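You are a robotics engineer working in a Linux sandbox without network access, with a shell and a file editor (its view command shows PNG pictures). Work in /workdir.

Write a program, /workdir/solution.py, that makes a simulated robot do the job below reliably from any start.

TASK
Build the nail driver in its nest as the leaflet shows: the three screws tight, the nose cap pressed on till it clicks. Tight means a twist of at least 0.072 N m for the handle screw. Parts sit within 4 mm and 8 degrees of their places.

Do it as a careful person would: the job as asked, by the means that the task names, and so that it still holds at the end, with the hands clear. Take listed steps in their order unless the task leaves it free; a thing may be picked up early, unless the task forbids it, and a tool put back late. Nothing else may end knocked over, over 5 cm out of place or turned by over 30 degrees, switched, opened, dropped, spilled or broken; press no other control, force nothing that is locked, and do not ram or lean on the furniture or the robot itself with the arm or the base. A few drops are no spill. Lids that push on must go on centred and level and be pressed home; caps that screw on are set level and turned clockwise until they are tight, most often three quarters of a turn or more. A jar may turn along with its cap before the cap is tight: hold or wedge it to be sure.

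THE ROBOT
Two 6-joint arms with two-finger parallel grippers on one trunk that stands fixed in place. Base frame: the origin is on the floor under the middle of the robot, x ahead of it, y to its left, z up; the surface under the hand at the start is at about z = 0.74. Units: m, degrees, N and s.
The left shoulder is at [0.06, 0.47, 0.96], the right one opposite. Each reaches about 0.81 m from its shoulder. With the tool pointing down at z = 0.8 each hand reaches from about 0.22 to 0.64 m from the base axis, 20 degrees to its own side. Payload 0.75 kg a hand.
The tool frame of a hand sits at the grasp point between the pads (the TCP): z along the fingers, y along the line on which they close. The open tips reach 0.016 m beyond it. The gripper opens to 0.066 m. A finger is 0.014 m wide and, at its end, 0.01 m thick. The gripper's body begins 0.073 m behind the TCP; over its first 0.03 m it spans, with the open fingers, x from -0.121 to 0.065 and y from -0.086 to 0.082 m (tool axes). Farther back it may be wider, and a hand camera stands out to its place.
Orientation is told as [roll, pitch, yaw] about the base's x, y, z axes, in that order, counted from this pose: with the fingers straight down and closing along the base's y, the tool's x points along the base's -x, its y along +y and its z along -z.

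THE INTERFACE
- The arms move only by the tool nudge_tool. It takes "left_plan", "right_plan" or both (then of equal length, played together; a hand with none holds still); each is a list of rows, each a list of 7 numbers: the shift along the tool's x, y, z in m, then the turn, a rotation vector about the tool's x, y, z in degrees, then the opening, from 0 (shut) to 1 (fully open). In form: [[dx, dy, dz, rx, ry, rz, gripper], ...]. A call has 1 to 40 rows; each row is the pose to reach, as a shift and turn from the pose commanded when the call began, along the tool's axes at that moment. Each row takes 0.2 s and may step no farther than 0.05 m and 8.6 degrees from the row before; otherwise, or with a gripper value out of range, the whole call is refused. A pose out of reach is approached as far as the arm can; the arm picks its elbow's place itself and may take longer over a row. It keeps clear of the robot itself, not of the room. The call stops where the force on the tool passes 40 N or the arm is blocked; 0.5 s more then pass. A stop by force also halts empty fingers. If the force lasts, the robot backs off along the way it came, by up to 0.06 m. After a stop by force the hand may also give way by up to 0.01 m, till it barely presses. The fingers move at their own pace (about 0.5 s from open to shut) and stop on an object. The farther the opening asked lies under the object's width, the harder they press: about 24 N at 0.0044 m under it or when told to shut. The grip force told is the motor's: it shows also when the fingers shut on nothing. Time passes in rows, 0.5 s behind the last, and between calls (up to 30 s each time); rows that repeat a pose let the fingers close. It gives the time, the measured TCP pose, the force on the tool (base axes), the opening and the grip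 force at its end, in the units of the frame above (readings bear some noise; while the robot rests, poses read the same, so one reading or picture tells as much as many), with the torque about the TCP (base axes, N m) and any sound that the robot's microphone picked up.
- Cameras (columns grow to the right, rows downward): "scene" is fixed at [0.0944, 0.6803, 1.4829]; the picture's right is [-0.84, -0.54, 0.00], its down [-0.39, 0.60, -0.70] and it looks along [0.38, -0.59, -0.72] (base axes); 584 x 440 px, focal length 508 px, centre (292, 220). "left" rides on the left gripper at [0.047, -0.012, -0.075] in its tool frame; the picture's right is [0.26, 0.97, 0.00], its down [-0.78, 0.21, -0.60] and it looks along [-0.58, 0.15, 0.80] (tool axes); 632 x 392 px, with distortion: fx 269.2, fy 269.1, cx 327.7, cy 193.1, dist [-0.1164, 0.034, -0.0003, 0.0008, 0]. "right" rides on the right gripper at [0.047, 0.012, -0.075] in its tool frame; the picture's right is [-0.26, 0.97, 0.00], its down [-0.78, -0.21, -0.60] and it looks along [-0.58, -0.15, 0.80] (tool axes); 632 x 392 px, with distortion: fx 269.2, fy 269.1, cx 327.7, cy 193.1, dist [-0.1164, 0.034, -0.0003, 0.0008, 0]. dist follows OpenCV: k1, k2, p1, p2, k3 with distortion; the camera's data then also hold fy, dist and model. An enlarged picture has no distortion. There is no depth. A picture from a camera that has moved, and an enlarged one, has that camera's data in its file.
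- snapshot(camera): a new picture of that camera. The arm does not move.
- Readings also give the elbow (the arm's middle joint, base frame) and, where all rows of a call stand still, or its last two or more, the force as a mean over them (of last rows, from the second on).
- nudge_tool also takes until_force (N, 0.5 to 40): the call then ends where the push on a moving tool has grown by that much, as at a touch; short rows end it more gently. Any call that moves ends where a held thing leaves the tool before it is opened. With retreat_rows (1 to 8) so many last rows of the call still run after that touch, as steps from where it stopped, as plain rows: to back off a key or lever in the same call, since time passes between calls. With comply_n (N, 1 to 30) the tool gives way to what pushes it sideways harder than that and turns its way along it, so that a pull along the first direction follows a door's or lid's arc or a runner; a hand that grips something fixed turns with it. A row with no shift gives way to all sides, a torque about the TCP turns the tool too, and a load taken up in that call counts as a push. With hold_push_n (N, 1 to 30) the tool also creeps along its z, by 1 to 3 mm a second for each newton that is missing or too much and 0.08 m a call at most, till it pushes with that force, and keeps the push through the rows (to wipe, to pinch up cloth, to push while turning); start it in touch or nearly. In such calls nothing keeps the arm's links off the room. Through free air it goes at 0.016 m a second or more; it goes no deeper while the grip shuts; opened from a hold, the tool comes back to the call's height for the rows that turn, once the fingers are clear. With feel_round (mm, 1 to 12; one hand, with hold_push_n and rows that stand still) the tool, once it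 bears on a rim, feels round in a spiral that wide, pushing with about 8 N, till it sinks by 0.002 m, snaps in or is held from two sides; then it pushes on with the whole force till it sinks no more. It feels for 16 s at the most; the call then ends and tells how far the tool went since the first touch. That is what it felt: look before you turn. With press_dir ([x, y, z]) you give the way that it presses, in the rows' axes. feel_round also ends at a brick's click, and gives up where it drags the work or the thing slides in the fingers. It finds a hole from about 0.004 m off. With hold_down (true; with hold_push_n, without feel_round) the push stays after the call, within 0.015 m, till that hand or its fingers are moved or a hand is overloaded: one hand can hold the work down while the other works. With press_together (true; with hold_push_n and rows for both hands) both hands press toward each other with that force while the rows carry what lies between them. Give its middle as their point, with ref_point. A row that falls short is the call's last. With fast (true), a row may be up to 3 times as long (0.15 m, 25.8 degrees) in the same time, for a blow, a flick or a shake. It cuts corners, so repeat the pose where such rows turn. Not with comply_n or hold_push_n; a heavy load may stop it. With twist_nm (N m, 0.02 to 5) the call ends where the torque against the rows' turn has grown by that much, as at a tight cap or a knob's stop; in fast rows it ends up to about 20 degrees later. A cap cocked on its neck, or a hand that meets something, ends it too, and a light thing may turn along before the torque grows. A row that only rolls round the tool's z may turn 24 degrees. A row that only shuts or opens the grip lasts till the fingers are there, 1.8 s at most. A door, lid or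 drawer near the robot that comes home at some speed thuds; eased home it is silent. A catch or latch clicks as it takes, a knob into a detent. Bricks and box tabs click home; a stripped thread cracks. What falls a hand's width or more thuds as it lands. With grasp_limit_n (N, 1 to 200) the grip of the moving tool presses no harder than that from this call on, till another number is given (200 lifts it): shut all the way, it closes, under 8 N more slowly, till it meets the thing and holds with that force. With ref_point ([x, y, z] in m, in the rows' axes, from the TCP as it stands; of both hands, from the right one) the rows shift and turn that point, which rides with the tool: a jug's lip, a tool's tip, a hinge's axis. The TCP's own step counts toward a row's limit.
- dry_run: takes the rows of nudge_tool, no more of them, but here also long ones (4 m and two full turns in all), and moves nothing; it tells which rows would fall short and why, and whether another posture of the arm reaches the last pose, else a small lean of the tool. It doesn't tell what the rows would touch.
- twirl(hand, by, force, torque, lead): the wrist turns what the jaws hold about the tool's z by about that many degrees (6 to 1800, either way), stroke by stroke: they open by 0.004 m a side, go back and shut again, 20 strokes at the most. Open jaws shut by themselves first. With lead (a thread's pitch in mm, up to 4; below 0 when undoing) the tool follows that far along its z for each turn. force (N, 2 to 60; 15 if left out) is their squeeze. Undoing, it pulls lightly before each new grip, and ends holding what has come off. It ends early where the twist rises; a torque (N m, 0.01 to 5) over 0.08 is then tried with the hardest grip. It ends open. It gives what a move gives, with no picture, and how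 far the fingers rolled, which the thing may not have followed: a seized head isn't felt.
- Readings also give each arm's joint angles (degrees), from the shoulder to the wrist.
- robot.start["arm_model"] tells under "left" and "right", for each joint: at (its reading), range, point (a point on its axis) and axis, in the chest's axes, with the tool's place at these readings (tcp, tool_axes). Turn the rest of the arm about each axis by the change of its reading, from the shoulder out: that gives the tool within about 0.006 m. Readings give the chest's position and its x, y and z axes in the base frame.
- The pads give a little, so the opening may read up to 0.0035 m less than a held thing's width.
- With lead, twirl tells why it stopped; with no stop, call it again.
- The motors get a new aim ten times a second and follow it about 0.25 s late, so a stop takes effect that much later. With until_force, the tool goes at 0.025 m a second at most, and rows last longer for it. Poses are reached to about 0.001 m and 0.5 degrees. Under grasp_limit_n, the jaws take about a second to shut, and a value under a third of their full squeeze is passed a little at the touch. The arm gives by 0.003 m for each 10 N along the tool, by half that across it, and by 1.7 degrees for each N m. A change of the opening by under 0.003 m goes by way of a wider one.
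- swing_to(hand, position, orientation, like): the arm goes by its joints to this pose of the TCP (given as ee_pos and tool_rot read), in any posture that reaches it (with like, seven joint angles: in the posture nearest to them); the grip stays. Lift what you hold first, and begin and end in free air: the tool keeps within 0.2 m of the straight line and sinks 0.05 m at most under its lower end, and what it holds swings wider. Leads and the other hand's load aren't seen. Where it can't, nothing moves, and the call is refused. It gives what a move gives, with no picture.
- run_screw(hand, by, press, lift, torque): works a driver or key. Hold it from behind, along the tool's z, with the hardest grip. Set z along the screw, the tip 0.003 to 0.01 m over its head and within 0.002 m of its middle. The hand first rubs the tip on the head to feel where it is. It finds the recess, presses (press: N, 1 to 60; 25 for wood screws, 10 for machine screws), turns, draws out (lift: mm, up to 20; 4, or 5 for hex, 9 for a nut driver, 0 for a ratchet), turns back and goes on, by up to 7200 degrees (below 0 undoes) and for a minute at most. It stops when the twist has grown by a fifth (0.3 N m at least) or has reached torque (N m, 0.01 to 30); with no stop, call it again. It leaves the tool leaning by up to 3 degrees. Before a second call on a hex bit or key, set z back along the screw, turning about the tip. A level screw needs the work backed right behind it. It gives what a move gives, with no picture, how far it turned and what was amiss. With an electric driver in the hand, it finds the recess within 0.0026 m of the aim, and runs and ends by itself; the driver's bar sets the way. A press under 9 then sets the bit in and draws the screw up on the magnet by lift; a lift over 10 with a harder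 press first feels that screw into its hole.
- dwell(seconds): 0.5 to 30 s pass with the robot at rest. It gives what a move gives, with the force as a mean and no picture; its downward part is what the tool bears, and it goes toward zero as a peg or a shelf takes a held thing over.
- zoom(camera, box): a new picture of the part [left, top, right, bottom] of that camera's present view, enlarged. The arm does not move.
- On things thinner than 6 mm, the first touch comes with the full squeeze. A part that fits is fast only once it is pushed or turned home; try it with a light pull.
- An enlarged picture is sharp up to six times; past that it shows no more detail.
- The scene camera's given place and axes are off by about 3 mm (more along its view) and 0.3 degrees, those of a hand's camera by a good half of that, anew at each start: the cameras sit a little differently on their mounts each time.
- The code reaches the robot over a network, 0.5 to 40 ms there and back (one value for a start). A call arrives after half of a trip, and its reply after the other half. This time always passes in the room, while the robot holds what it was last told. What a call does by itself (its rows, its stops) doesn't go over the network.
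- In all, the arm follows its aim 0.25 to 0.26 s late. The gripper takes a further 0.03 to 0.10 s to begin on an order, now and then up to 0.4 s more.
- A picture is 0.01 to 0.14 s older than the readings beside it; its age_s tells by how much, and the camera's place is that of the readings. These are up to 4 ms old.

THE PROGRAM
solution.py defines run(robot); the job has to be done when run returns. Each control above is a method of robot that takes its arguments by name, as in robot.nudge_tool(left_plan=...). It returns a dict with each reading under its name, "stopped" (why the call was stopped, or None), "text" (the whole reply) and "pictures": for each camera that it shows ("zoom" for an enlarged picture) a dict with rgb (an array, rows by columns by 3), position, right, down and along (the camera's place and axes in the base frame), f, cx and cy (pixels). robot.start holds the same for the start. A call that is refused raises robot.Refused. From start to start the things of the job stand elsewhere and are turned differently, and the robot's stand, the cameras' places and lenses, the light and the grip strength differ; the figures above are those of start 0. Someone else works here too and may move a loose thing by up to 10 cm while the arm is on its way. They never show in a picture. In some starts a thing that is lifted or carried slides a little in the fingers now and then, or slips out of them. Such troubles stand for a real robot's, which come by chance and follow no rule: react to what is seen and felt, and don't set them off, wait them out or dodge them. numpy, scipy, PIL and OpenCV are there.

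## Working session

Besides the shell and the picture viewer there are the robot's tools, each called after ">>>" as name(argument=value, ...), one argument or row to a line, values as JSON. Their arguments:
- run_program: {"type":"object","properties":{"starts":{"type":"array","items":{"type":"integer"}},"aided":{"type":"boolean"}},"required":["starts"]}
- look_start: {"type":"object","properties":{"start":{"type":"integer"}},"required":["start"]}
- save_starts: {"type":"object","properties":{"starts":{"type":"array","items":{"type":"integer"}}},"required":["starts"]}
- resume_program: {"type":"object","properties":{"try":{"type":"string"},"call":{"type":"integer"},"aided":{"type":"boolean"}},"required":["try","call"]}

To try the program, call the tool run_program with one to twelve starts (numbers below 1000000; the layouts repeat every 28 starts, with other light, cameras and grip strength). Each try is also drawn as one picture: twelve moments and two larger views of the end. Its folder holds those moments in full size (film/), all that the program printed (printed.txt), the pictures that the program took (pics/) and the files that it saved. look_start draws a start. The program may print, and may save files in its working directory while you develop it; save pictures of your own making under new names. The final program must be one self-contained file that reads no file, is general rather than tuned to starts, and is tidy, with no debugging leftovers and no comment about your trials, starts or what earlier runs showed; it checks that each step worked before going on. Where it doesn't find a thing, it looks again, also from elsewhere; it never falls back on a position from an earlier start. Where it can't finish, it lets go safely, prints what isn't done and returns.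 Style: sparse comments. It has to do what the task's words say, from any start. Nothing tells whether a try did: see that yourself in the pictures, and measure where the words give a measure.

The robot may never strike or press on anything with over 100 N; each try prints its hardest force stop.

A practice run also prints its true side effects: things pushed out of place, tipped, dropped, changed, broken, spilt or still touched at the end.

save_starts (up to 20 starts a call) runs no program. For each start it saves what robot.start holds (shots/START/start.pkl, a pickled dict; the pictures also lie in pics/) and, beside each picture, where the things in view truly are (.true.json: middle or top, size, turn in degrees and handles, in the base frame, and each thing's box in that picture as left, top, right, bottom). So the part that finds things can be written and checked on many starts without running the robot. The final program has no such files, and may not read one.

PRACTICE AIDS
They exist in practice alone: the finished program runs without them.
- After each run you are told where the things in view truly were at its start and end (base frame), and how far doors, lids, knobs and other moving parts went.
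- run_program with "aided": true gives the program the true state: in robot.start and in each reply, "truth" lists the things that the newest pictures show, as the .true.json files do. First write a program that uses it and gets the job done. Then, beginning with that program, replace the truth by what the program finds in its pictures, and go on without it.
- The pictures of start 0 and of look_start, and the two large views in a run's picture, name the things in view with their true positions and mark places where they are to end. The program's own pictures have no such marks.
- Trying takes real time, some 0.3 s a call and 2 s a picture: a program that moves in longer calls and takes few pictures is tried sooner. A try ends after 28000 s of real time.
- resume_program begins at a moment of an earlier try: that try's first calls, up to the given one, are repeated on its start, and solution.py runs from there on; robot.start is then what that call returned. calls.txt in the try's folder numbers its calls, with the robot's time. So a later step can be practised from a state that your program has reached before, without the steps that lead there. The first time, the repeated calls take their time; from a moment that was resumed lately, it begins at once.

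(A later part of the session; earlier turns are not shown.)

```bash
cd /workdir; cat src/m_job.py
```

```text
# ---------------------------------------------------------------- the job

class Builder(Driving):
    """Follows the leaflet."""

    def footprint(self):
        """Points on the table plan that the work will cover."""
        half, tube = self.parts[:2]
        points = [apply(half.home, half.points), apply(tube.home, tube.points), apply(shift(35) @ self.cap.home, self.cap.points)]
        return cKDTree(apply(self.nest.pose, np.vstack(points))[:, :2])

    def stopover(self, part, goal):
        """A free and level place for a part on its way to a goal, and the move that takes it there."""
        terrain, work, options = self.terrain(part), self.footprint(), []
        for _ in range(3000):
            xy = self.nest.middle[:2] + self.random.normal(size=2) * (0.11, 0.16)
            ground = terrain.at(terrain.exact, xy)
            if ground > TABLE + MM and part.name != 'screw':
                continue
            pose = placed(part.shape, xy, TABLE + PLATE * (ground > TABLE + MM), turn(Z, self.random.uniform(0, 360)))
            points = apply(pose, part.points)
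            room = (points[::4, None] + circle((0, 0, 0), 0.014, n=8)).reshape(-1, 3)
            if (np.ptp(terrain.at(terrain.exact, room)) < MM and terrain.at(terrain.wide, room).max() < TABLE + PLATE + MM
                    and self.on_table(room - 0.02 * X).all() and work.query(points[:, :2])[0].min() > 0.038):
                legs = (part.spares, part.pose, [pose]), (part.grasps, pose, [goal])
                far = 2 * norm(xy - part.middle[:2]) + 2 * norm(xy - goal[:2, 3])
                options.append((far + sum(ranked(self.arms, part, *leg)[0][0] for leg in legs), pose))
            if len(options) > (100 if part.name == 'screw' else 250):
                break
        start, found = part.pose, (None, None)
        for cost, pose in sorted(options, key=lambda o: o[0])[:25]:
            move = np.isfinite(cost) and plan(self.arms, part, part.spares, [pose], terrain)
            if move:
                part.pose = pose
                onward = plan(self.arms, part, part.grasps, [goal], terrain, part.drop)
                part.pose = start
                log('stopover', '%.1f' % cost, '%.1f' % move.cost, onward and '%.1f' % onward.cost)
                if onward:
                    return pose, move
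                found = found if found[1] else (pose, move)
        return found

    def put_aside(self, part, goal):
        """Moves a part to a place from which it is easier to take to a goal; tells whether there is one."""
        pose, move = self.stopover(part, goal)
        log('ASIDE', part.name, '0', move and (move.arm.name, apply(inv(self.nest.pose) @ pose, part.shape.middle) / MM))
        if move:
            self.pick(part, move)
            self.set_down(part, move, pose)
            log('TRUTH', tr(part))
            self.find(part, part.middle[None])
        return bool(move)

    def persist(self, part, step, tries=8):
        """Repeats a step with a part until it says that it has worked."""
        lost = False
        for _ in range(tries):
            try:
                if self.held(part):
                    self.free_hands()
                elif lost and (part.pose is not None or part.trail is not None):
                    self.relocate(part)
                lost = False
                if part.pose is None:
                    self.find(part, self.nest.middle[None])
                if step():
                    return
            except (Lost, Blocked) as error:
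                log('LOST', part.name, type(error).__name__, error if isinstance(error, Blocked) else '', tr(part))
                lost = True
        raise Failed('the %s would not go into its place' % part.name)

    def relocate(self, part):
        """Finds a part again, which may also lie in its place or on it."""
        trail, part.fitted = part.trail if part.pose is None else part.middle[None], False
        if part is not self.driver and all(p.fitted for p in self.parts[:min(self.parts.index(part), 8)]):
            home = self.base(part).pose @ part.home
            if norm((trail - apply(home, part.shape.middle))[:, :2], axis=1).min() < 0.035:
                part.pose = home if part.pose is None else part.pose
                if self.confirm(part, self.active) is not None:
                    return
        self.find(part, trail)

    def clear_away(self, screw):
        if self.footprint().query(apply(screw.pose, screw.points)[:, :2])[0].min() > 0.024:
            return True
        if not self.put_aside(screw, self.nest.pose @ screw.home):
            raise Failed('a screw is in the way and out of reach')
        return False

    def assign_holes(self):
        screws = [s for s in self.screws if not s.fitted]
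        homes = min(itertools.permutations(s.home for s in screws), key=lambda homes: sum(
            min(ranked(self.arms, s, s.grasps, s.pose, [self.nest.pose @ home])[0][0], 10)
            for s, home in zip(screws, homes) if s.pose is not None))
        for screw, home in zip(screws, homes):
            screw.home = home

    def snap(self, arm, way):
        """Pushes the held cap harder and harder along the tube, until it clicks."""
        cap, tool = self.cap, arm.pose
        for force in (4, 8, 12, 15, 18, 21, 24, 27):
            try:
                reply = arm.push(raised(tool, (arm.pose - tool)[:3, 3] @ way / MM - 4, way), -force * way, 0.6)
            finally:
                cap.tight = arm.clicked
            log('snap %d' % force, reply['stopped'], said(reply), self.offset(cap, arm.pose @ arm.hold))
            if cap.tight or reply['stopped'] or self.offset(cap, arm.pose @ arm.hold)[0] < -9:
                break

    def verify(self, part, views):
        """Tells whether a part is in its place (None if it is not seen), and notes where it is."""
        if part.name == 'screw':
            heights = [h for h in (self.rise(view, part) for view in views) if h is not None]
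            part.pose = raised(self.halves[0].pose @ part.home, np.mean(heights)) if heights else part.pose
            return bool(heights) or None
        seen = self.check(views, part)
        if seen is None:
            return None
        half = self.halves[0]
        if self.astray(part, seen):
            part.pose = seen
            return False
        part.pose = rested(part.shape, self.nest.pose, seen) if part is half else half.pose @ shift(self.offset(part, seen)[0]) @ part.home
        return True

    def confirm(self, part, arm, there=None):
        """Looks at a part from elsewhere, unless it is known already to be there, in its place."""
        views = []
        for choice in (100, 6, 6):
            if there or (there is not None and len(views) > 1):
                break
            if self.shoot(arm, part.middle, 0.2, choice):
                views.append(self.glance(arm, part))
                there = self.verify(part, views[-2:])
        log('TRUTH', part.name, there, self.offset(part, part.pose), off(part))
        part.fitted = bool(there) or (part is self.cap and part.tight)
        return there

    def fit(self, part):
        """Takes a part to its place in the work; tells whether it is there."""
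        goal, anchors = self.base(part).pose @ part.home, self.anchors(part)
        way = goal[:3, 0] if part is self.cap else Z
        if part is self.spring:
            goal = goal @ shift(self.offset(self.ram, self.ram.pose)[0] / 2)
        goals, terrain = [goal @ shift(part.route[-1][0])], self.terrain(part)
        move = plan(self.arms, part, part.grasps, goals, terrain, part.drop)
        if move is None and self.put_aside(part, goals[0]):
            return False
        move = move or plan(self.arms, part, part.grasps, goals, terrain, 2 * part.drop)
        log('PLAN', part.name, move and (move.arm.name, round(float(move.cost), 2), move.pick.gap, round(float(move.places[0].lift), 1), move.pick.tool[2, :3], move.places[0].tool[2, :3]))
        if move is None:
            raise Failed('the %s is out of reach' % part.name)
        arm, place = move.arm, move.places[0]
        self.pick(part, move)
        lift = place.lift
        if part.axis is X and lift:
            lift = np.clip(self.terrain().finger_lift(goal @ place.spin @ inv(arm.hold), arm.width + 5) + 2, lift, lift + 3)
        route = [raised(goal @ shift(x) @ place.spin, max(z, lift)) for x, z in part.route]
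        tools = [T @ inv(arm.hold) for T in (raised(route[0], 8 if way is Z else 25), route[-1], raised(route[0], 35))]
        self.travel(arm, tools[0])
        with self.watching(arm, apply(route[0], part.lead) + np.outer((2, 8), Z * MM), tools, way * (way is not Z)):
            arrived = self.insert(arm, route, anchors, way)
            log('arrived', arrived, '%.1f' % lift)
            if part is self.cap:
                if not arrived:
                    raise Blocked('the cap does not go onto the tube')
                self.snap(arm, way)
            self.release(arm, goal @ shift(0 if part.tight else part.route[-1][0]))
            there = self.verify(part, [self.glance(a, part) for a in (self.watcher, arm) if a])
        if self.confirm(part, arm, there) is None and not part.fitted:
            self.find(part, part.middle[None])
        return part.fitted

    def regrasp(self, part, grasps, goal):
        """Takes hold of a part that lies in the work, so as to slide it to a goal; gives the arm."""
        move = plan(self.arms, part, grasps, [goal], self.terrain(part), 1.5)
        log('SLIDE', part.name, move and (move.arm.name, round(float(move.cost), 2), move.pick.gap, move.pick.lift, move.places[0].lift))
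        if move is None:
            raise Failed('the %s is out of reach' % part.name)
        self.pick(part, move, 0)
        return move.arm

    def set_ram(self, x, within):
        """Fits the ram and slides it until it is x mm ahead of its place; tells whether it is there."""
        ram, along = self.ram, self.halves[0].pose[:3, 0]
        if not (ram.fitted or self.fit(ram)):
            return False
        pose, at = ram.pose, self.offset(ram, ram.pose)[0]
        if abs(x - at) > within:
            distance = np.clip(x - at, -10.5, 10.5)
            spot = np.mean(POCKETS[2]) - ram.home[0, 3] / MM - at - distance / 2
            arm = self.regrasp(ram, pinches((spot, 0, 0), Y, 17.5, -1.5, leans=range(-30, 31, 5)), pose @ shift(distance))
            tool = raised(arm.pose, distance, along)
            for _ in range(3):
                arm.feel(tool, 0.003)
                log('drag', arm.miss(tool) @ self.nest.pose[:3, :3])
                if abs(arm.miss(tool) @ along) < 1.2:
                    break
            self.release(arm, pose @ shift(distance - arm.miss(tool) @ along))
            self.confirm(ram, arm, self.verify(ram, [self.glance(arm, ram)]))
        return ram.fitted and abs(x - self.offset(ram, ram.pose)[0]) <= within

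    def set_cap(self):
        """Fits the cap and presses it on; tells whether it has clicked."""
        cap, half = self.cap, self.halves[0]
        if (cap.fitted or self.fit(cap)) and not cap.tight:
            arm = self.regrasp(cap, cap.grasps, half.pose @ cap.home)
            self.snap(arm, half.pose[:3, 0])
            self.release(arm, half.pose @ cap.home)
            self.confirm(cap, arm)
        return cap.tight

    def build(self):
        self.first_look()
        log('FOUND', [t.name for t in self.things if t.pose is None])
        checkpoint(self, 'looked')
        self.assign_holes()
        for screw in self.screws:
            self.persist(screw, lambda: self.clear_away(screw))
        for part in self.parts[:8]:
            checkpoint(self, part.name.replace(' ', '_'))
            if DEV.get('short') and part in self.parts[2:7]:
                part.fitted = True
                continue
            self.persist(part, lambda: self.set_ram(6.5, 2.4) if part is self.ram else part.fitted or self.fit(part))
            if part is self.spring:
                self.persist(self.ram, lambda: self.set_ram(-1, 1.9))
        self.close_up()
        if DEV.get('inner'): return
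        for k, screw in enumerate(self.screws):
            if k and DEV.get('short'):
                screw.tight = True
                continue
            checkpoint(self, 'screw%d' % k)
            self.assign_holes()
            self.persist(screw, lambda: screw.fitted or self.fit(screw))
        checkpoint(self, 'driver')
        self.persist(self.driver, self.drive)
        checkpoint(self, 'cap')
        self.persist(self.cap, self.set_cap)

    def close_up(self):
        """From here on the two halves are one thing, and hide what is inside."""
        half = self.halves[0]
        half.shape, half.relief = CLOSED, (None, [])
        for part in self.parts[2:6] + self.halves[1:]:
            part.pose = None

    def free_hands(self):
        for arm in self.arms:
            if arm.held is self.driver:
                self.put_back(arm)
            elif arm.held:
                self.lay_down(arm)

    def leave(self):
        """Puts down what is still held, and takes the hands away."""
        self.free_hands()
        if self.active:
            self.park(self.active)

    def lay_down(self, arm):
        """Lowers the held part, as it is, onto the nearest free place."""
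        part, terrain, pose = arm.held, self.terrain(), arm.pose @ arm.hold
        for step in sorted(self.random.normal(size=(600, 2)) * 0.12, key=norm):
            spot = placed(part.shape, pose[:2, 3] + step, TABLE, frame(pose[:3, :3]))
            points, tool = apply(spot, part.points), spot @ inv(arm.hold)
            if (terrain.at(terrain.wide, points).max() < TABLE + MM and self.on_table(points - 0.02 * X).all()
                    and arm.reaches(tool, 3) and terrain.body_lift(arm, tool) < 0):
                self.travel(arm, raised(tool, 20))
                arm.feel(tool)
                return self.release(arm, placed(part.shape, pose[:2, 3] + step, TABLE, flat(0, 0, 0, heading(pose))))

    def undone(self):
        steps = ['the %s is not in its place' % p.name for p in self.parts[:-1] if not p.fitted]
        steps += ['a screw is not tight' for screw in self.screws if not screw.tight]
        steps += ['the cap has not clicked'] * (not self.cap.tight)
        return steps + ['the screwdriver is not in its block'] * (self.driver.pose is None)
```

```bash
cd /workdir; cat src/h_search.py src/i_plan.py src/j_hands.py
```

```text
SURE = 0.6


class Searcher(Bench):
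    """Looks round the table."""

    def shoot(self, arm, point, distance, choice=400, points=None, margin=20):
        """Goes to look at a point and takes a shot; None if the arm cannot get a view of it."""
        pose = self.vantage(arm, np.asarray(point), distance, choice)
        if pose is None:
            return None
        self.travel(arm, pose, SPAN)
        return self.shot(arm, points, margin)

    def nearer(self, point):
        return min(self.arms, key=lambda a: norm(a.shoulder - point) - 0.04 * (a is self.active))

    def overview(self, jog=0.0):
        spots = [(x + jog, y + jog, TABLE) for k, y in enumerate(np.arange(0.36, -0.5, -0.16))
                 for x in (0.32, 0.48, 0.64)[::(-1) ** k]] + [(0.52, -0.45 + jog, 0.85), (0.45, -0.3 + jog, 0.85)]
        shots = [self.shoot(self.left if y > -0.03 else self.right, (x, y, z), 0.39) for x, y, z in spots]
        return [shot for shot in shots if shot]

    def first_look(self):
        """Calibrates the cameras and the arms, and finds everything."""
        for arm in self.arms:
            arm.settle()
        self.park(self.right)
        driver = self.driver
        for jog in (0, 0.05, -0.05):
            self.shots += self.overview(jog)
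            for arm in self.arms:
                self.find_fingers(arm, self.shots)
            survey = Survey(self, self.shots)
            if self.nest.pose is None:
                self.edge = survey.table_edge()
                self.nest.pose = survey.find_nest()
            if self.nest.pose is None:
                continue
            for k in survey.best_views(NEST, self.nest.pose, 12):
                self.sight_nest(self.shots[k])
            survey = Survey(self, self.shots)
            self.leaflet.pose, driver.pose = survey.find_leaflet(), survey.find_driver()
            if self.leaflet.pose is not None and driver.pose is not None:
                break
        if self.nest.pose is None or driver.pose is None:
            raise Failed('the nest or the screwdriver was not found')
        if self.leaflet.pose is None:
            self.leaflet.pose = flat(self.nest.middle[0] + 0.25, self.nest.middle[1], TABLE, 0)
        self.rack.pose, self.floor = driver.pose, TABLE + 0.09
        for arm in (self.right, self.left):
            self.tune(arm)
        self.take_stock(self.shots)
        self.floor = TABLE + 0.04

    def tune(self, arm):
        """Finishes an arm's calibration with near views of the nest."""
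        for distance in np.linspace(0.28, 0.19, 6):
            shot = self.shoot(arm, self.nest.middle, distance, 12, apply(self.nest.pose, NEST.corners), 15)
            if shot:
                self.shots.append(shot)
                self.sight_nest(shot)

    def take_stock(self, shots):
        """Finds all that is missing in these shots."""
        if self.driver.pose is None and not self.held(self.driver):
            self.driver.pose = Survey(self, shots).find_driver()
            self.rack.pose = self.rack.pose if self.driver.pose is None else self.driver.pose
        if self.board.pose is None and any(p.cradled for p in self.parts):
            self.board.pose = Survey(self, shots).find_board()
        for part in self.missing():
            if part.cradled:
                part.pose = None if self.board.pose is None else self.board.pose @ part.cradle
            elif part in self.halves:
                part.pose = Survey(self, shots).find_part(part)
        if self.stand.pose is None:
            self.stand.pose = Survey(self, shots).find_stand()
        small = [p for p in self.missing() if not p.cradled and p not in (*self.halves, self.driver)]
        for name in dict.fromkeys(p.name for p in small):
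            alike, tried, doubtful = [p for p in small if p.name == name], [], [(0.5, None)]
            for poses in Survey(self, shots).candidates(alike[0], 7)[:10]:
                middle = apply(poses[0], alike[0].shape.middle)
                if alike and all(norm(point - middle) > 0.02 for point in tried):
                    score, pose = self.inspect(alike[0], middle)
                    tried.append(middle if score < 0.5 else apply(pose, alike[0].shape.middle))
                    if score > SURE:
                        alike.pop(0).pose = pose
                    elif name != 'screw':
                        doubtful.append((score, pose))
            if alike:
                alike[0].pose = max(doubtful, key=lambda found: found[0])[1]

    def held(self, part):
        return any(arm.held is part for arm in self.arms)

    def missing(self):
        return [p for p in self.parts if p.pose is None and not p.fitted and not self.held(p)]

    def inspect(self, part, point):
        """Looks closely for a small part round a point; gives how well it shows, and where."""
        arm, size, terrain = self.nearer(point), np.ptp(part.shape.corners) / MM, self.terrain(part)
        shots = [self.shoot(arm, point, 0.2, choice, point[None], 30 + size / 2) for choice in (200, 8, 8)]
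        survey = Survey(self, [shot for shot in shots if shot])
        poses = survey.scan(part, point, 14 + size / 6) if survey.views else []
        others = [p.middle for p in self.parts if p is not part and p.pose is not None and p.name == part.name]
        others = np.vstack([apply(self.nest.pose, level(PINS + BOLTS, 0) * MM), *others])[:, :2]
        poses = [T for T in poses if norm(apply(T, part.shape.middle)[:2] - others, axis=1).min() > 7 * MM
                 and np.mean(terrain.at(terrain.exact, apply(T, part.points)) > apply(T, part.points)[:, 2] + 2 * MM) < 0.03]
        found = survey.best(part.shape, [[T] for T in poses], 3)
        if part.cradle is not None and self.board.pose is not None and survey.views:
            cradle = self.board.pose @ part.cradle
            if norm((apply(cradle, part.shape.middle) - point)[:2]) < 0.02 + size / 3 * MM:
                score, pose = survey.examine(part.shape, [cradle], 8)
                found = max(found, (score + 0.12, pose), key=lambda fit: fit[0])
        for v in survey.views if found[1] is not None else (): show(v, part, found[1], found[0])
        log('inspect', part.name, point / MM, len(poses), '%.2f' % found[0], found[1] is not None and (apply(found[1], part.shape.middle) / MM, found[1][2, :3].round(1)))
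        return found

    def find(self, part, trail):
        """Looks for a part round the places where it last was, then all over the table."""
        log('FIND', part.name, (trail / MM).ravel())
        part.cradled, part.sought = part.cradled and not part.sought, True
        if not part.cradled and part not in (*self.halves, self.driver):
            part.pose = None
            score, pose = self.inspect(part, np.r_[trail[0, :2], TABLE + 0.015])
            if score > SURE:
                part.pose = pose
                return
        near = trail.mean(axis=0)
        for jog in (None, 0.04, -0.04):
            for thing in [self.board] + [p for p in self.parts if p.cradled] if part.cradled else [part]:
                thing.pose = None
            if jog is None:
                spots = [(near[0] + x, near[1] + y, TABLE) for x, y in ((0, 0), (.07, 0), (0, .08), (-.07, 0), (0, -.08))]
                shots = [shot for shot in (self.shoot(self.nearer(near), spot, 0.34) for spot in spots) if shot]
            else:
                shots = self.overview(jog)
            if shots:
                self.take_stock(shots)
            if part.pose is not None:
                return
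        raise Failed('the %s was not found' % part.name)

# ---------------------------------------------------------------- choosing grasps

Stance = namedtuple('Stance', 'cost tool spin gap lift')
Move = namedtuple('Move', 'cost arm grasp pick places')


def way_out(T):
    """The steepest direction in which the fingers can leave what is between them."""
    return unit(Z - T[2, 1] * T[:3, 1])


def stance(arm, pose, spins, grasp, terrain, gaps, drop=0.0):
    """The easiest way for an arm to have a part in this grasp at this pose, or up to `drop` mm over it."""
    tools = pose @ spins @ grasp.pose
    costs, best = arm.strain(tools), None
    for k in np.argsort(costs)[:np.isfinite(costs).sum()]:
        if best and best.cost < costs[k]:
            break
        T = tools[k]
        if not (arm.reaches(T, 4) and arm.reaches(raised(T, 45), 2)):
            continue
        for gap in gaps:
            lift = max(terrain.finger_lift(raised(T, h, way_out(T)), grasp.width + 2 * gap) for h in (0, 8, 20)) + 1
            cost = costs[k] + 0.3 * (gaps[0] - gap) + max(lift, 0) * 1.5 / max(drop, 1)
            if lift <= drop and (not best or cost < best.cost) and terrain.body_lift(arm, raised(T, max(lift, 0))) < 0:
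                best = Stance(cost, T, spins[k], gap, max(lift, 0))
    return best


def estimates(arm, grasps, pose, spins, picking):
    """For each grasp, the least strain of holding a part at this pose."""
    tools = np.array([g.skew @ g.pose if picking else g.pose for g in grasps])
    return arm.strain((pose @ spins)[:, None] @ tools).min(axis=0)


def ranked(arms, part, grasps, pose, goals):
    """(least cost, arm, grasp) for all ways to take a part from a pose to goals, the easiest first."""
    options = []
    for arm in arms:
        least = estimates(arm, grasps, pose, part.spins, True)
        least += sum(estimates(arm, grasps, goal, part.plays, False) for goal in goals)
        options += [(cost + g.cost, arm, g) for cost, g in zip(least, grasps)]
    return sorted(options, key=lambda o: o[0])


def plan(arms, part, grasps, goals, terrain, drop=0.0):
    """The easiest way to take a part from where it lies and hold it at each of the goals, or None."""
    best, limit = None, np.inf
    for least, arm, grasp in ranked(arms, part, grasps, part.pose, goals):
        if least >= limit:
            break
        gaps = (min(6, (SPAN - grasp.width) / 2), 3) if grasp.skew is STRAIGHT else (10,)
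        stances = [stance(arm, part.pose, part.spins @ grasp.skew, grasp, terrain, gaps, 0 if part.cradled else 2.5)]
        for goal in goals:
            stances.append(stances[-1] and stance(arm, goal, part.plays, grasp, terrain, (3,), drop))
        if stances[-1] and grasp.cost + sum(s.cost for s in stances) < limit:
            limit = grasp.cost + sum(s.cost for s in stances)
            best = Move(limit, arm, grasp, stances[0], stances[1:])
    return best

# ---------------------------------------------------------------- moving parts

TIPS = frame(p=TIP * MM)


class Handler(Searcher):
    """Picks parts up and sets them in place, by sight."""

    def drift(self, view, anchors):
        """The correction of the hand's pose that the things in view ask for, and the camera's covariance after it."""
        camera, cov = view.pose, spread(2.5, 0.6)
        for things, reach in ((anchors, 9), (anchors[1:], 1))[:len(anchors)]:
            first = things[0]
            group, T = Group([(t.shape, inv(first.pose) @ t.pose) for t in things]), inv(camera) @ first.pose
            prior = carried(T, cov) + loose(group, first.pose, 0.3, 0.15)
            seen, seen_cov, share = view.track(group, [view.pose @ T], prior, reach)
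            show(view, Thing(first.name, group), seen, share)
            if share > 0.45:
                T = inv(view.pose) @ seen
                camera, cov = first.pose @ inv(T), carried(inv(T), seen_cov)
        return camera @ inv(view.pose), cov

    def watch(self, arm, part, pose, anchors, margin):
        """A view of a part, with the drift of that camera's hand and its covariance."""
        points, lead = apply(pose, part.shape.corners), apply(pose, part.lead)
        if part is self.driver:
            drift = self.drift(self.view(arm, lead[None], 45), anchors) if anchors else (np.eye(4), spread(2.5, 0.6))
            return self.view(arm, points[points[:, 2] > lead[2] + 0.08], 15), *drift
        if part is self.cap and anchors:
            points, margin = np.vstack([points, apply(self.halves[0].pose, np.array([125, 0, HALF]) * MM)]), 20
        elif arm is self.watcher:
            points = points[norm(points - lead, axis=1) < 0.1]
        view = self.view(arm, points, margin)
        return view, *self.drift(view, anchors)

    def locate(self, arm, anchors=(), doubt=1.0):
        """Updates how the part lies in the fingers; gives the correction of the hand's pose."""
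        part, hand = arm.held, arm.pose
        own, drift, own_cov = self.watch(arm, part, hand @ arm.hold, anchors, 30)
        if self.watcher:
            side, side_drift, side_cov = self.watch(self.watcher, part, hand @ arm.hold, anchors, 35)
            there = inv(side_drift) @ drift
        fits = []
        for pivot, doubt, cost in ((0, doubt, 0), (0, 2, 0.07), *[(a, 1, 0.12) for a in part.sway * np.array([-3, 3, -6, 6])]):
            pose, *poses = [hand @ TIPS @ turn(Y, pivot + a * doubt * part.sway) @ inv(TIPS) @ arm.hold for a in (0, -1, 1, -2, 2)]
            cov = carried(inv(TIPS) @ arm.hold, spread(np.array([2, 0.5, 2]) * doubt, np.array([1.5, part.sway, 1.5]) * doubt))
            seen, seen_cov, share = own.track(part.shape, [pose, *poses], cov, 3 * doubt)
            shares = [share]
            if share > 0.45:
                pose, cov = seen, 2 * seen_cov
            true = drift @ pose
            if self.watcher:
                both = cov + carried(inv(own.pose) @ pose, own_cov)
                total = both + carried(inv(side.pose) @ there @ pose, side_cov)
                seen, _, share = side.track(part.shape, [there @ pose], total, 1 + 3 * doubt)
                shares.append(share)
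                if share > 0.45:
                    pull = np.linalg.solve(total, untwist(inv(there @ pose) @ seen))
                    pose, true = pose @ twist(cov @ pull), true @ twist(both @ pull)
            fits.append((np.mean(shares) - cost, pose, true, shares))
            if min(shares) - cost > 0.58:
                break
        _, pose, true, shares = max(fits, key=lambda fit: fit[0])
        show(own, part, pose, shares[0])
        if self.watcher: show(side, part, inv(side_drift) @ true, shares[1])
        DEV['held'] = np.array(shares), untwist(inv(hand @ TIPS) @ pose @ inv(arm.hold) @ TIPS) / U6
        arm.hold = inv(hand) @ pose
        return true @ inv(pose)

    def sight(self, arm, part):
        """Takes a close look at a part that is about to be picked; None if it is not there."""
        view = self.view(arm, apply(part.pose, part.shape.corners), 45 if part.cradled else 25)
        if part.cradled:
            drift = self.drift(view, [self.board])[0]
            poses, reach = [inv(drift) @ part.pose], 3
            cov = spread([1, 0.7, 0.5], [0.1, 0.5, 0.7])
        else:
            poses, reach = turned(part.shape, part.pose, (0, -5, 5)), 8
            cov = loose(part.shape, part.pose, 4, 4) + unsure(view, part.pose, 0.7, 0.2)
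        seen, _, share = view.track(part.shape, poses, cov, reach)
        show(view, part, seen, share)
        log('sight', part.name, '%.2f' % share, untwist(inv(part.pose) @ seen) / U6)
        return seen if share > 0.4 else None

    def pick(self, part, move, lift=25):
        """Takes hold of a part and lifts it; gives the pose in which it lay."""
        arm, grasp, stance = move.arm, move.grasp, move.pick
        terrain, way, opening = self.terrain(), way_out(stance.tool), grasp.width + 2 * stance.gap
        height = next((h for h in range(35, 200, 5) if terrain.flight_lift(arm, raised(stance.tool, h, way), opening) < 0), 200)
        self.travel(arm, raised(stance.tool, height, way), opening)
        seen = self.sight(arm, part)
        if seen is None:
            raise Lost(part)
        pose = rested(part.shape, part.pose, seen)
        tool = raised(pose @ stance.spin @ grasp.pose, stance.lift)
        arm.go(raised(tool, 16, way), 1.2)
        if part.name == 'button spring' or (part is self.ram and not lift):
            arm.go(raised(tool, 3.5, way), 0.8)
            arm.grip(grasp.width + 4.5)
            arm.feel(raised(tool, -4.5), 0.003)
        else:
            arm.go(tool, 1.2, 0.005)
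        miss = arm.miss(tool)
        arm.grip(0)
        log('pick miss', miss, 'width %.1f' % arm.width)
        if part.cradled and arm.width > grasp.width + 2:
            arm.grip(arm.width + 4)
            arm.go(raised(arm.pose, 2.5), 1.2)
            arm.grip(0)
            log('pick again', arm.miss(tool), 'width %.1f' % arm.width)
        if not grasp.width - 5 < arm.width < grasp.width + 2:
            arm.grip(max(opening, arm.width + 4))
            arm.go(raised(tool, height, way))
            raise Lost(part)
        hold = inv(arm.pose) @ pose @ stance.spin
        hold = shift(y=-(hold @ grasp.pose)[1, 3] / MM) @ hold
        arm.take(part, hold)
        part.pose, part.cradled = None, False
        if lift:
            arm.go(raised(arm.pose, lift))
        if lift and part.name != 'screw':
            self.locate(arm)
            log('lifted', *DEV['held'])
        return pose

    def align(self, arm, target, anchors, back, within=0.9):
        """Brings the held part to a pose by sight; gives the way from true poses to the hand's own there."""
        terrain = self.terrain()
        for _ in range(5):
            tool = back @ target @ inv(arm.hold)
            if not arm.reaches(tool, -2, 0.004) or terrain.body_lift(arm, tool, terrain.near) > 8:
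                raise Blocked('the %s lies too askew in the fingers' % arm.held.name)
            arm.go(tool, within)
            back = inv(self.locate(arm, anchors, 0.5))
            miss = arm.miss(back @ target @ inv(arm.hold))
            log('align', miss @ self.nest.pose[:3, :3], *DEV['held'])
            if norm(miss * (1, 1, 0.4)) < within:
                break
        return back

    def release(self, arm, pose, gap=3):
        part, way = arm.held, way_out(arm.pose)
        arm.let_go(gap)
        part.pose = pose
        if self.watcher: show(self.view(self.watcher, apply(pose, part.shape.corners), 35), part, pose, arm.width)
        arm.go(raised(arm.pose, 35, way), step=0.007)

    def advance(self, arm, target, anchors, back, way, slack):
        """Moves the held part on to a pose, and eases it in if it catches; gives how many mm short it stays."""
        part = arm.held
        arm.feel(back @ target @ inv(arm.hold))
        for radius in (*part.rubs, None):
            back = inv(self.locate(arm, anchors, 0.7))
            short = (apply(arm.pose @ arm.hold, part.shape.corners) - apply(back @ target, part.shape.corners)) @ way / MM
            log('step', radius, arm.miss(back @ target @ inv(arm.hold)) @ self.nest.pose[:3, :3], 'high %.1f %.1f' % (short.min(), short.max()), *DEV['held'], off(part))
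            if short.max() < slack or radius is None:
                return short, back
            tool = raised(back @ target, -3, way) @ inv(arm.hold)
            if short.max() < 3.7 and part in self.halves:
                arm.push(tool, -2 * radius * way, 0.6)
            else:
                arm.rub(tool, way, radius)

    def insert(self, arm, route, anchors, way):
        """Takes the held part along a route, starting over where it stays caught; tells whether it got to the end."""
        part, back = arm.held, inv(self.locate(arm, anchors))
        log('over', self.watcher and self.watcher.name, *DEV['held'])
        for _ in range(6):
            back = self.align(arm, route[0], anchors, back, 1.6 if 'ram' in part.name else 0.9)
            for target in route[1:]:
                slack = part.slack if target is route[-1] else max(part.slack, 3)
                short, back = self.advance(arm, target, anchors, back, way, slack)
                if short.max() > slack:
                    arm.go(raised(arm.pose, (route[0] - target)[:3, 3] @ way / MM - short.min(), way))
                    break
            else:
                return True
        return False

    def set_down(self, part, move, pose):
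        """Stands the held part on a level place."""
        arm, pose = move.arm, pose @ move.places[0].spin
        tools = [raised(pose, h) @ inv(arm.hold) for h in (20, 0, 40)]
        self.travel(arm, tools[0])
        with self.watching(arm, apply(pose, part.lead) + np.outer((12, 25), Z * MM), tools):
            if self.watcher or part.name != 'screw':
                self.locate(arm)
                log('set down', *DEV['held'])
            arm.go(raised(pose, 5) @ inv(arm.hold), 1.0)
            arm.feel(raised(pose, -1.5) @ inv(arm.hold), 0.002)
            log('set down', arm.miss(pose @ inv(arm.hold)))
            self.release(arm, rested(part.shape, pose, arm.pose @ arm.hold))

    def check(self, views, part):
        """Where a part that was let go lies, in its place or on top of it; None if it is not seen."""
        middle, home, fits = frame(p=part.shape.middle), self.base(part).pose @ part.home, []
        drifts = [self.drift(view, self.anchors(part)) for view in views]
        places = [np.clip(self.offset(part, part.pose)[0], *part.room), *range(round(part.room[0] / 8) * 8, int(part.room[1]) + 4, 8)]
        guesses = [(home @ shift(x), spread([3, 1, 1], 2), 0) for x in places] + [(part.pose, spread(2, 4), 0.07)]
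        for up, tilt in [(8, 0 * X)] + [(6, a * s) for a in np.eye(3) for s in (-14, 14)]:
            guesses.append((raised(home @ shift(places[0]) @ middle @ turn(tilt, 1) @ inv(middle), up), spread(2, 5), 0.1))
        for k, (pose, cov, cost) in enumerate(guesses):
            cov, shares = carried(inv(middle), cov), []
            for view, (drift, camera_cov) in zip(views, drifts):
                prior = cov + carried(inv(view.pose) @ inv(drift) @ pose, camera_cov)
                seen, seen_cov, share = view.track(part.shape, [inv(drift) @ pose], prior, 5 if not any(s > 0.45 for s in shares) else 3)
                shares.append(share)
                if share > 0.45:
                    pose, cov = drift @ seen, 2 * seen_cov
            fits.append((np.mean(shares) - cost, pose, shares, k))
            if min(shares) > 0.65 and not cost and part is not self.cap:
                break
        _, pose, shares, k = max(fits, key=lambda fit: fit[0])
        for v, d, s in zip(views, drifts, shares): show(v, part, inv(d[0]) @ pose, s)
        log('check', part.name, k, np.array(shares), np.array([f[0] for f in fits]), self.offset(part, pose), off(part))
        return pose if max(shares) > 0.5 else None

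    def base(self, part):
        return self.nest if part is self.halves[0] else self.halves[0]

    def anchors(self, part):
        """The things by which the cameras take their bearings at a part's place."""
        return self.parts[:2] if part is self.cap else list(dict.fromkeys([self.nest, self.base(part)]))

    def offset(self, part, pose):
        """How far, in mm along the axes of the work, a part at this pose is from its place."""
        return (apply(inv(self.base(part).pose) @ pose, part.shape.middle) - apply(part.home, part.shape.middle)) / MM

    def astray(self, part, pose):
        """Whether a part that is seen at a pose is out of its place."""
        axes = np.eye(3) if part.axis is None else [part.axis]
        x, y, z = self.offset(part, pose)
        tilt = max(angle(pose[:3, :3] @ axis, self.nest.pose[:3, :3] @ axis) for axis in axes)
        tilt = min(tilt, 180 - tilt) if len(part.plays) > len(part.spins) else tilt
        high, askew = (2, 3) if part in self.halves else (3.3, 9)
        return not part.room[0] < x < part.room[1] or abs(y) > 3.5 or z > high or tilt > askew

    def glance(self, arm, part):
        """A view of a part that lies in its place or near it."""
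        if part.name == 'screw':
            return self.view(arm, (self.halves[0].pose @ part.home)[None, :3, 3], 40)
        return self.view(arm, apply(part.pose, part.shape.corners), 60 if part is self.cap else 35)

    def rise(self, view, screw):
        """How many mm a screw's head stands over its seat; None if it is not seen over its hole."""
        half, fits = self.halves[0], []
        seat = half.pose @ screw.home
        view.blockers = [blocker for blocker in view.blockers if blocker[0] is not screw.shape]
        drift, camera_cov = self.drift(view, [self.nest, half])
        for height in np.arange(0, 11, 2.5):
            pose = inv(drift) @ raised(seat, height)
            cov = spread([0.5, 0.5, 1.5], 1) + carried(inv(view.pose) @ pose, camera_cov)
            seen, _, share = view.track(HEAD, [pose], cov, 1.5)
            fits.append((share, (inv(seat) @ drift @ seen)[:3, 3] / MM, seen))
        share, place, seen = max(fits, key=lambda fit: fit[0])
        show(view, Thing('head', HEAD), seen, share)
        log('rise', '%.2f' % share, place, off(screw))
        return place[2] if share > 0.5 and norm(place[:2]) < 2 else None
```

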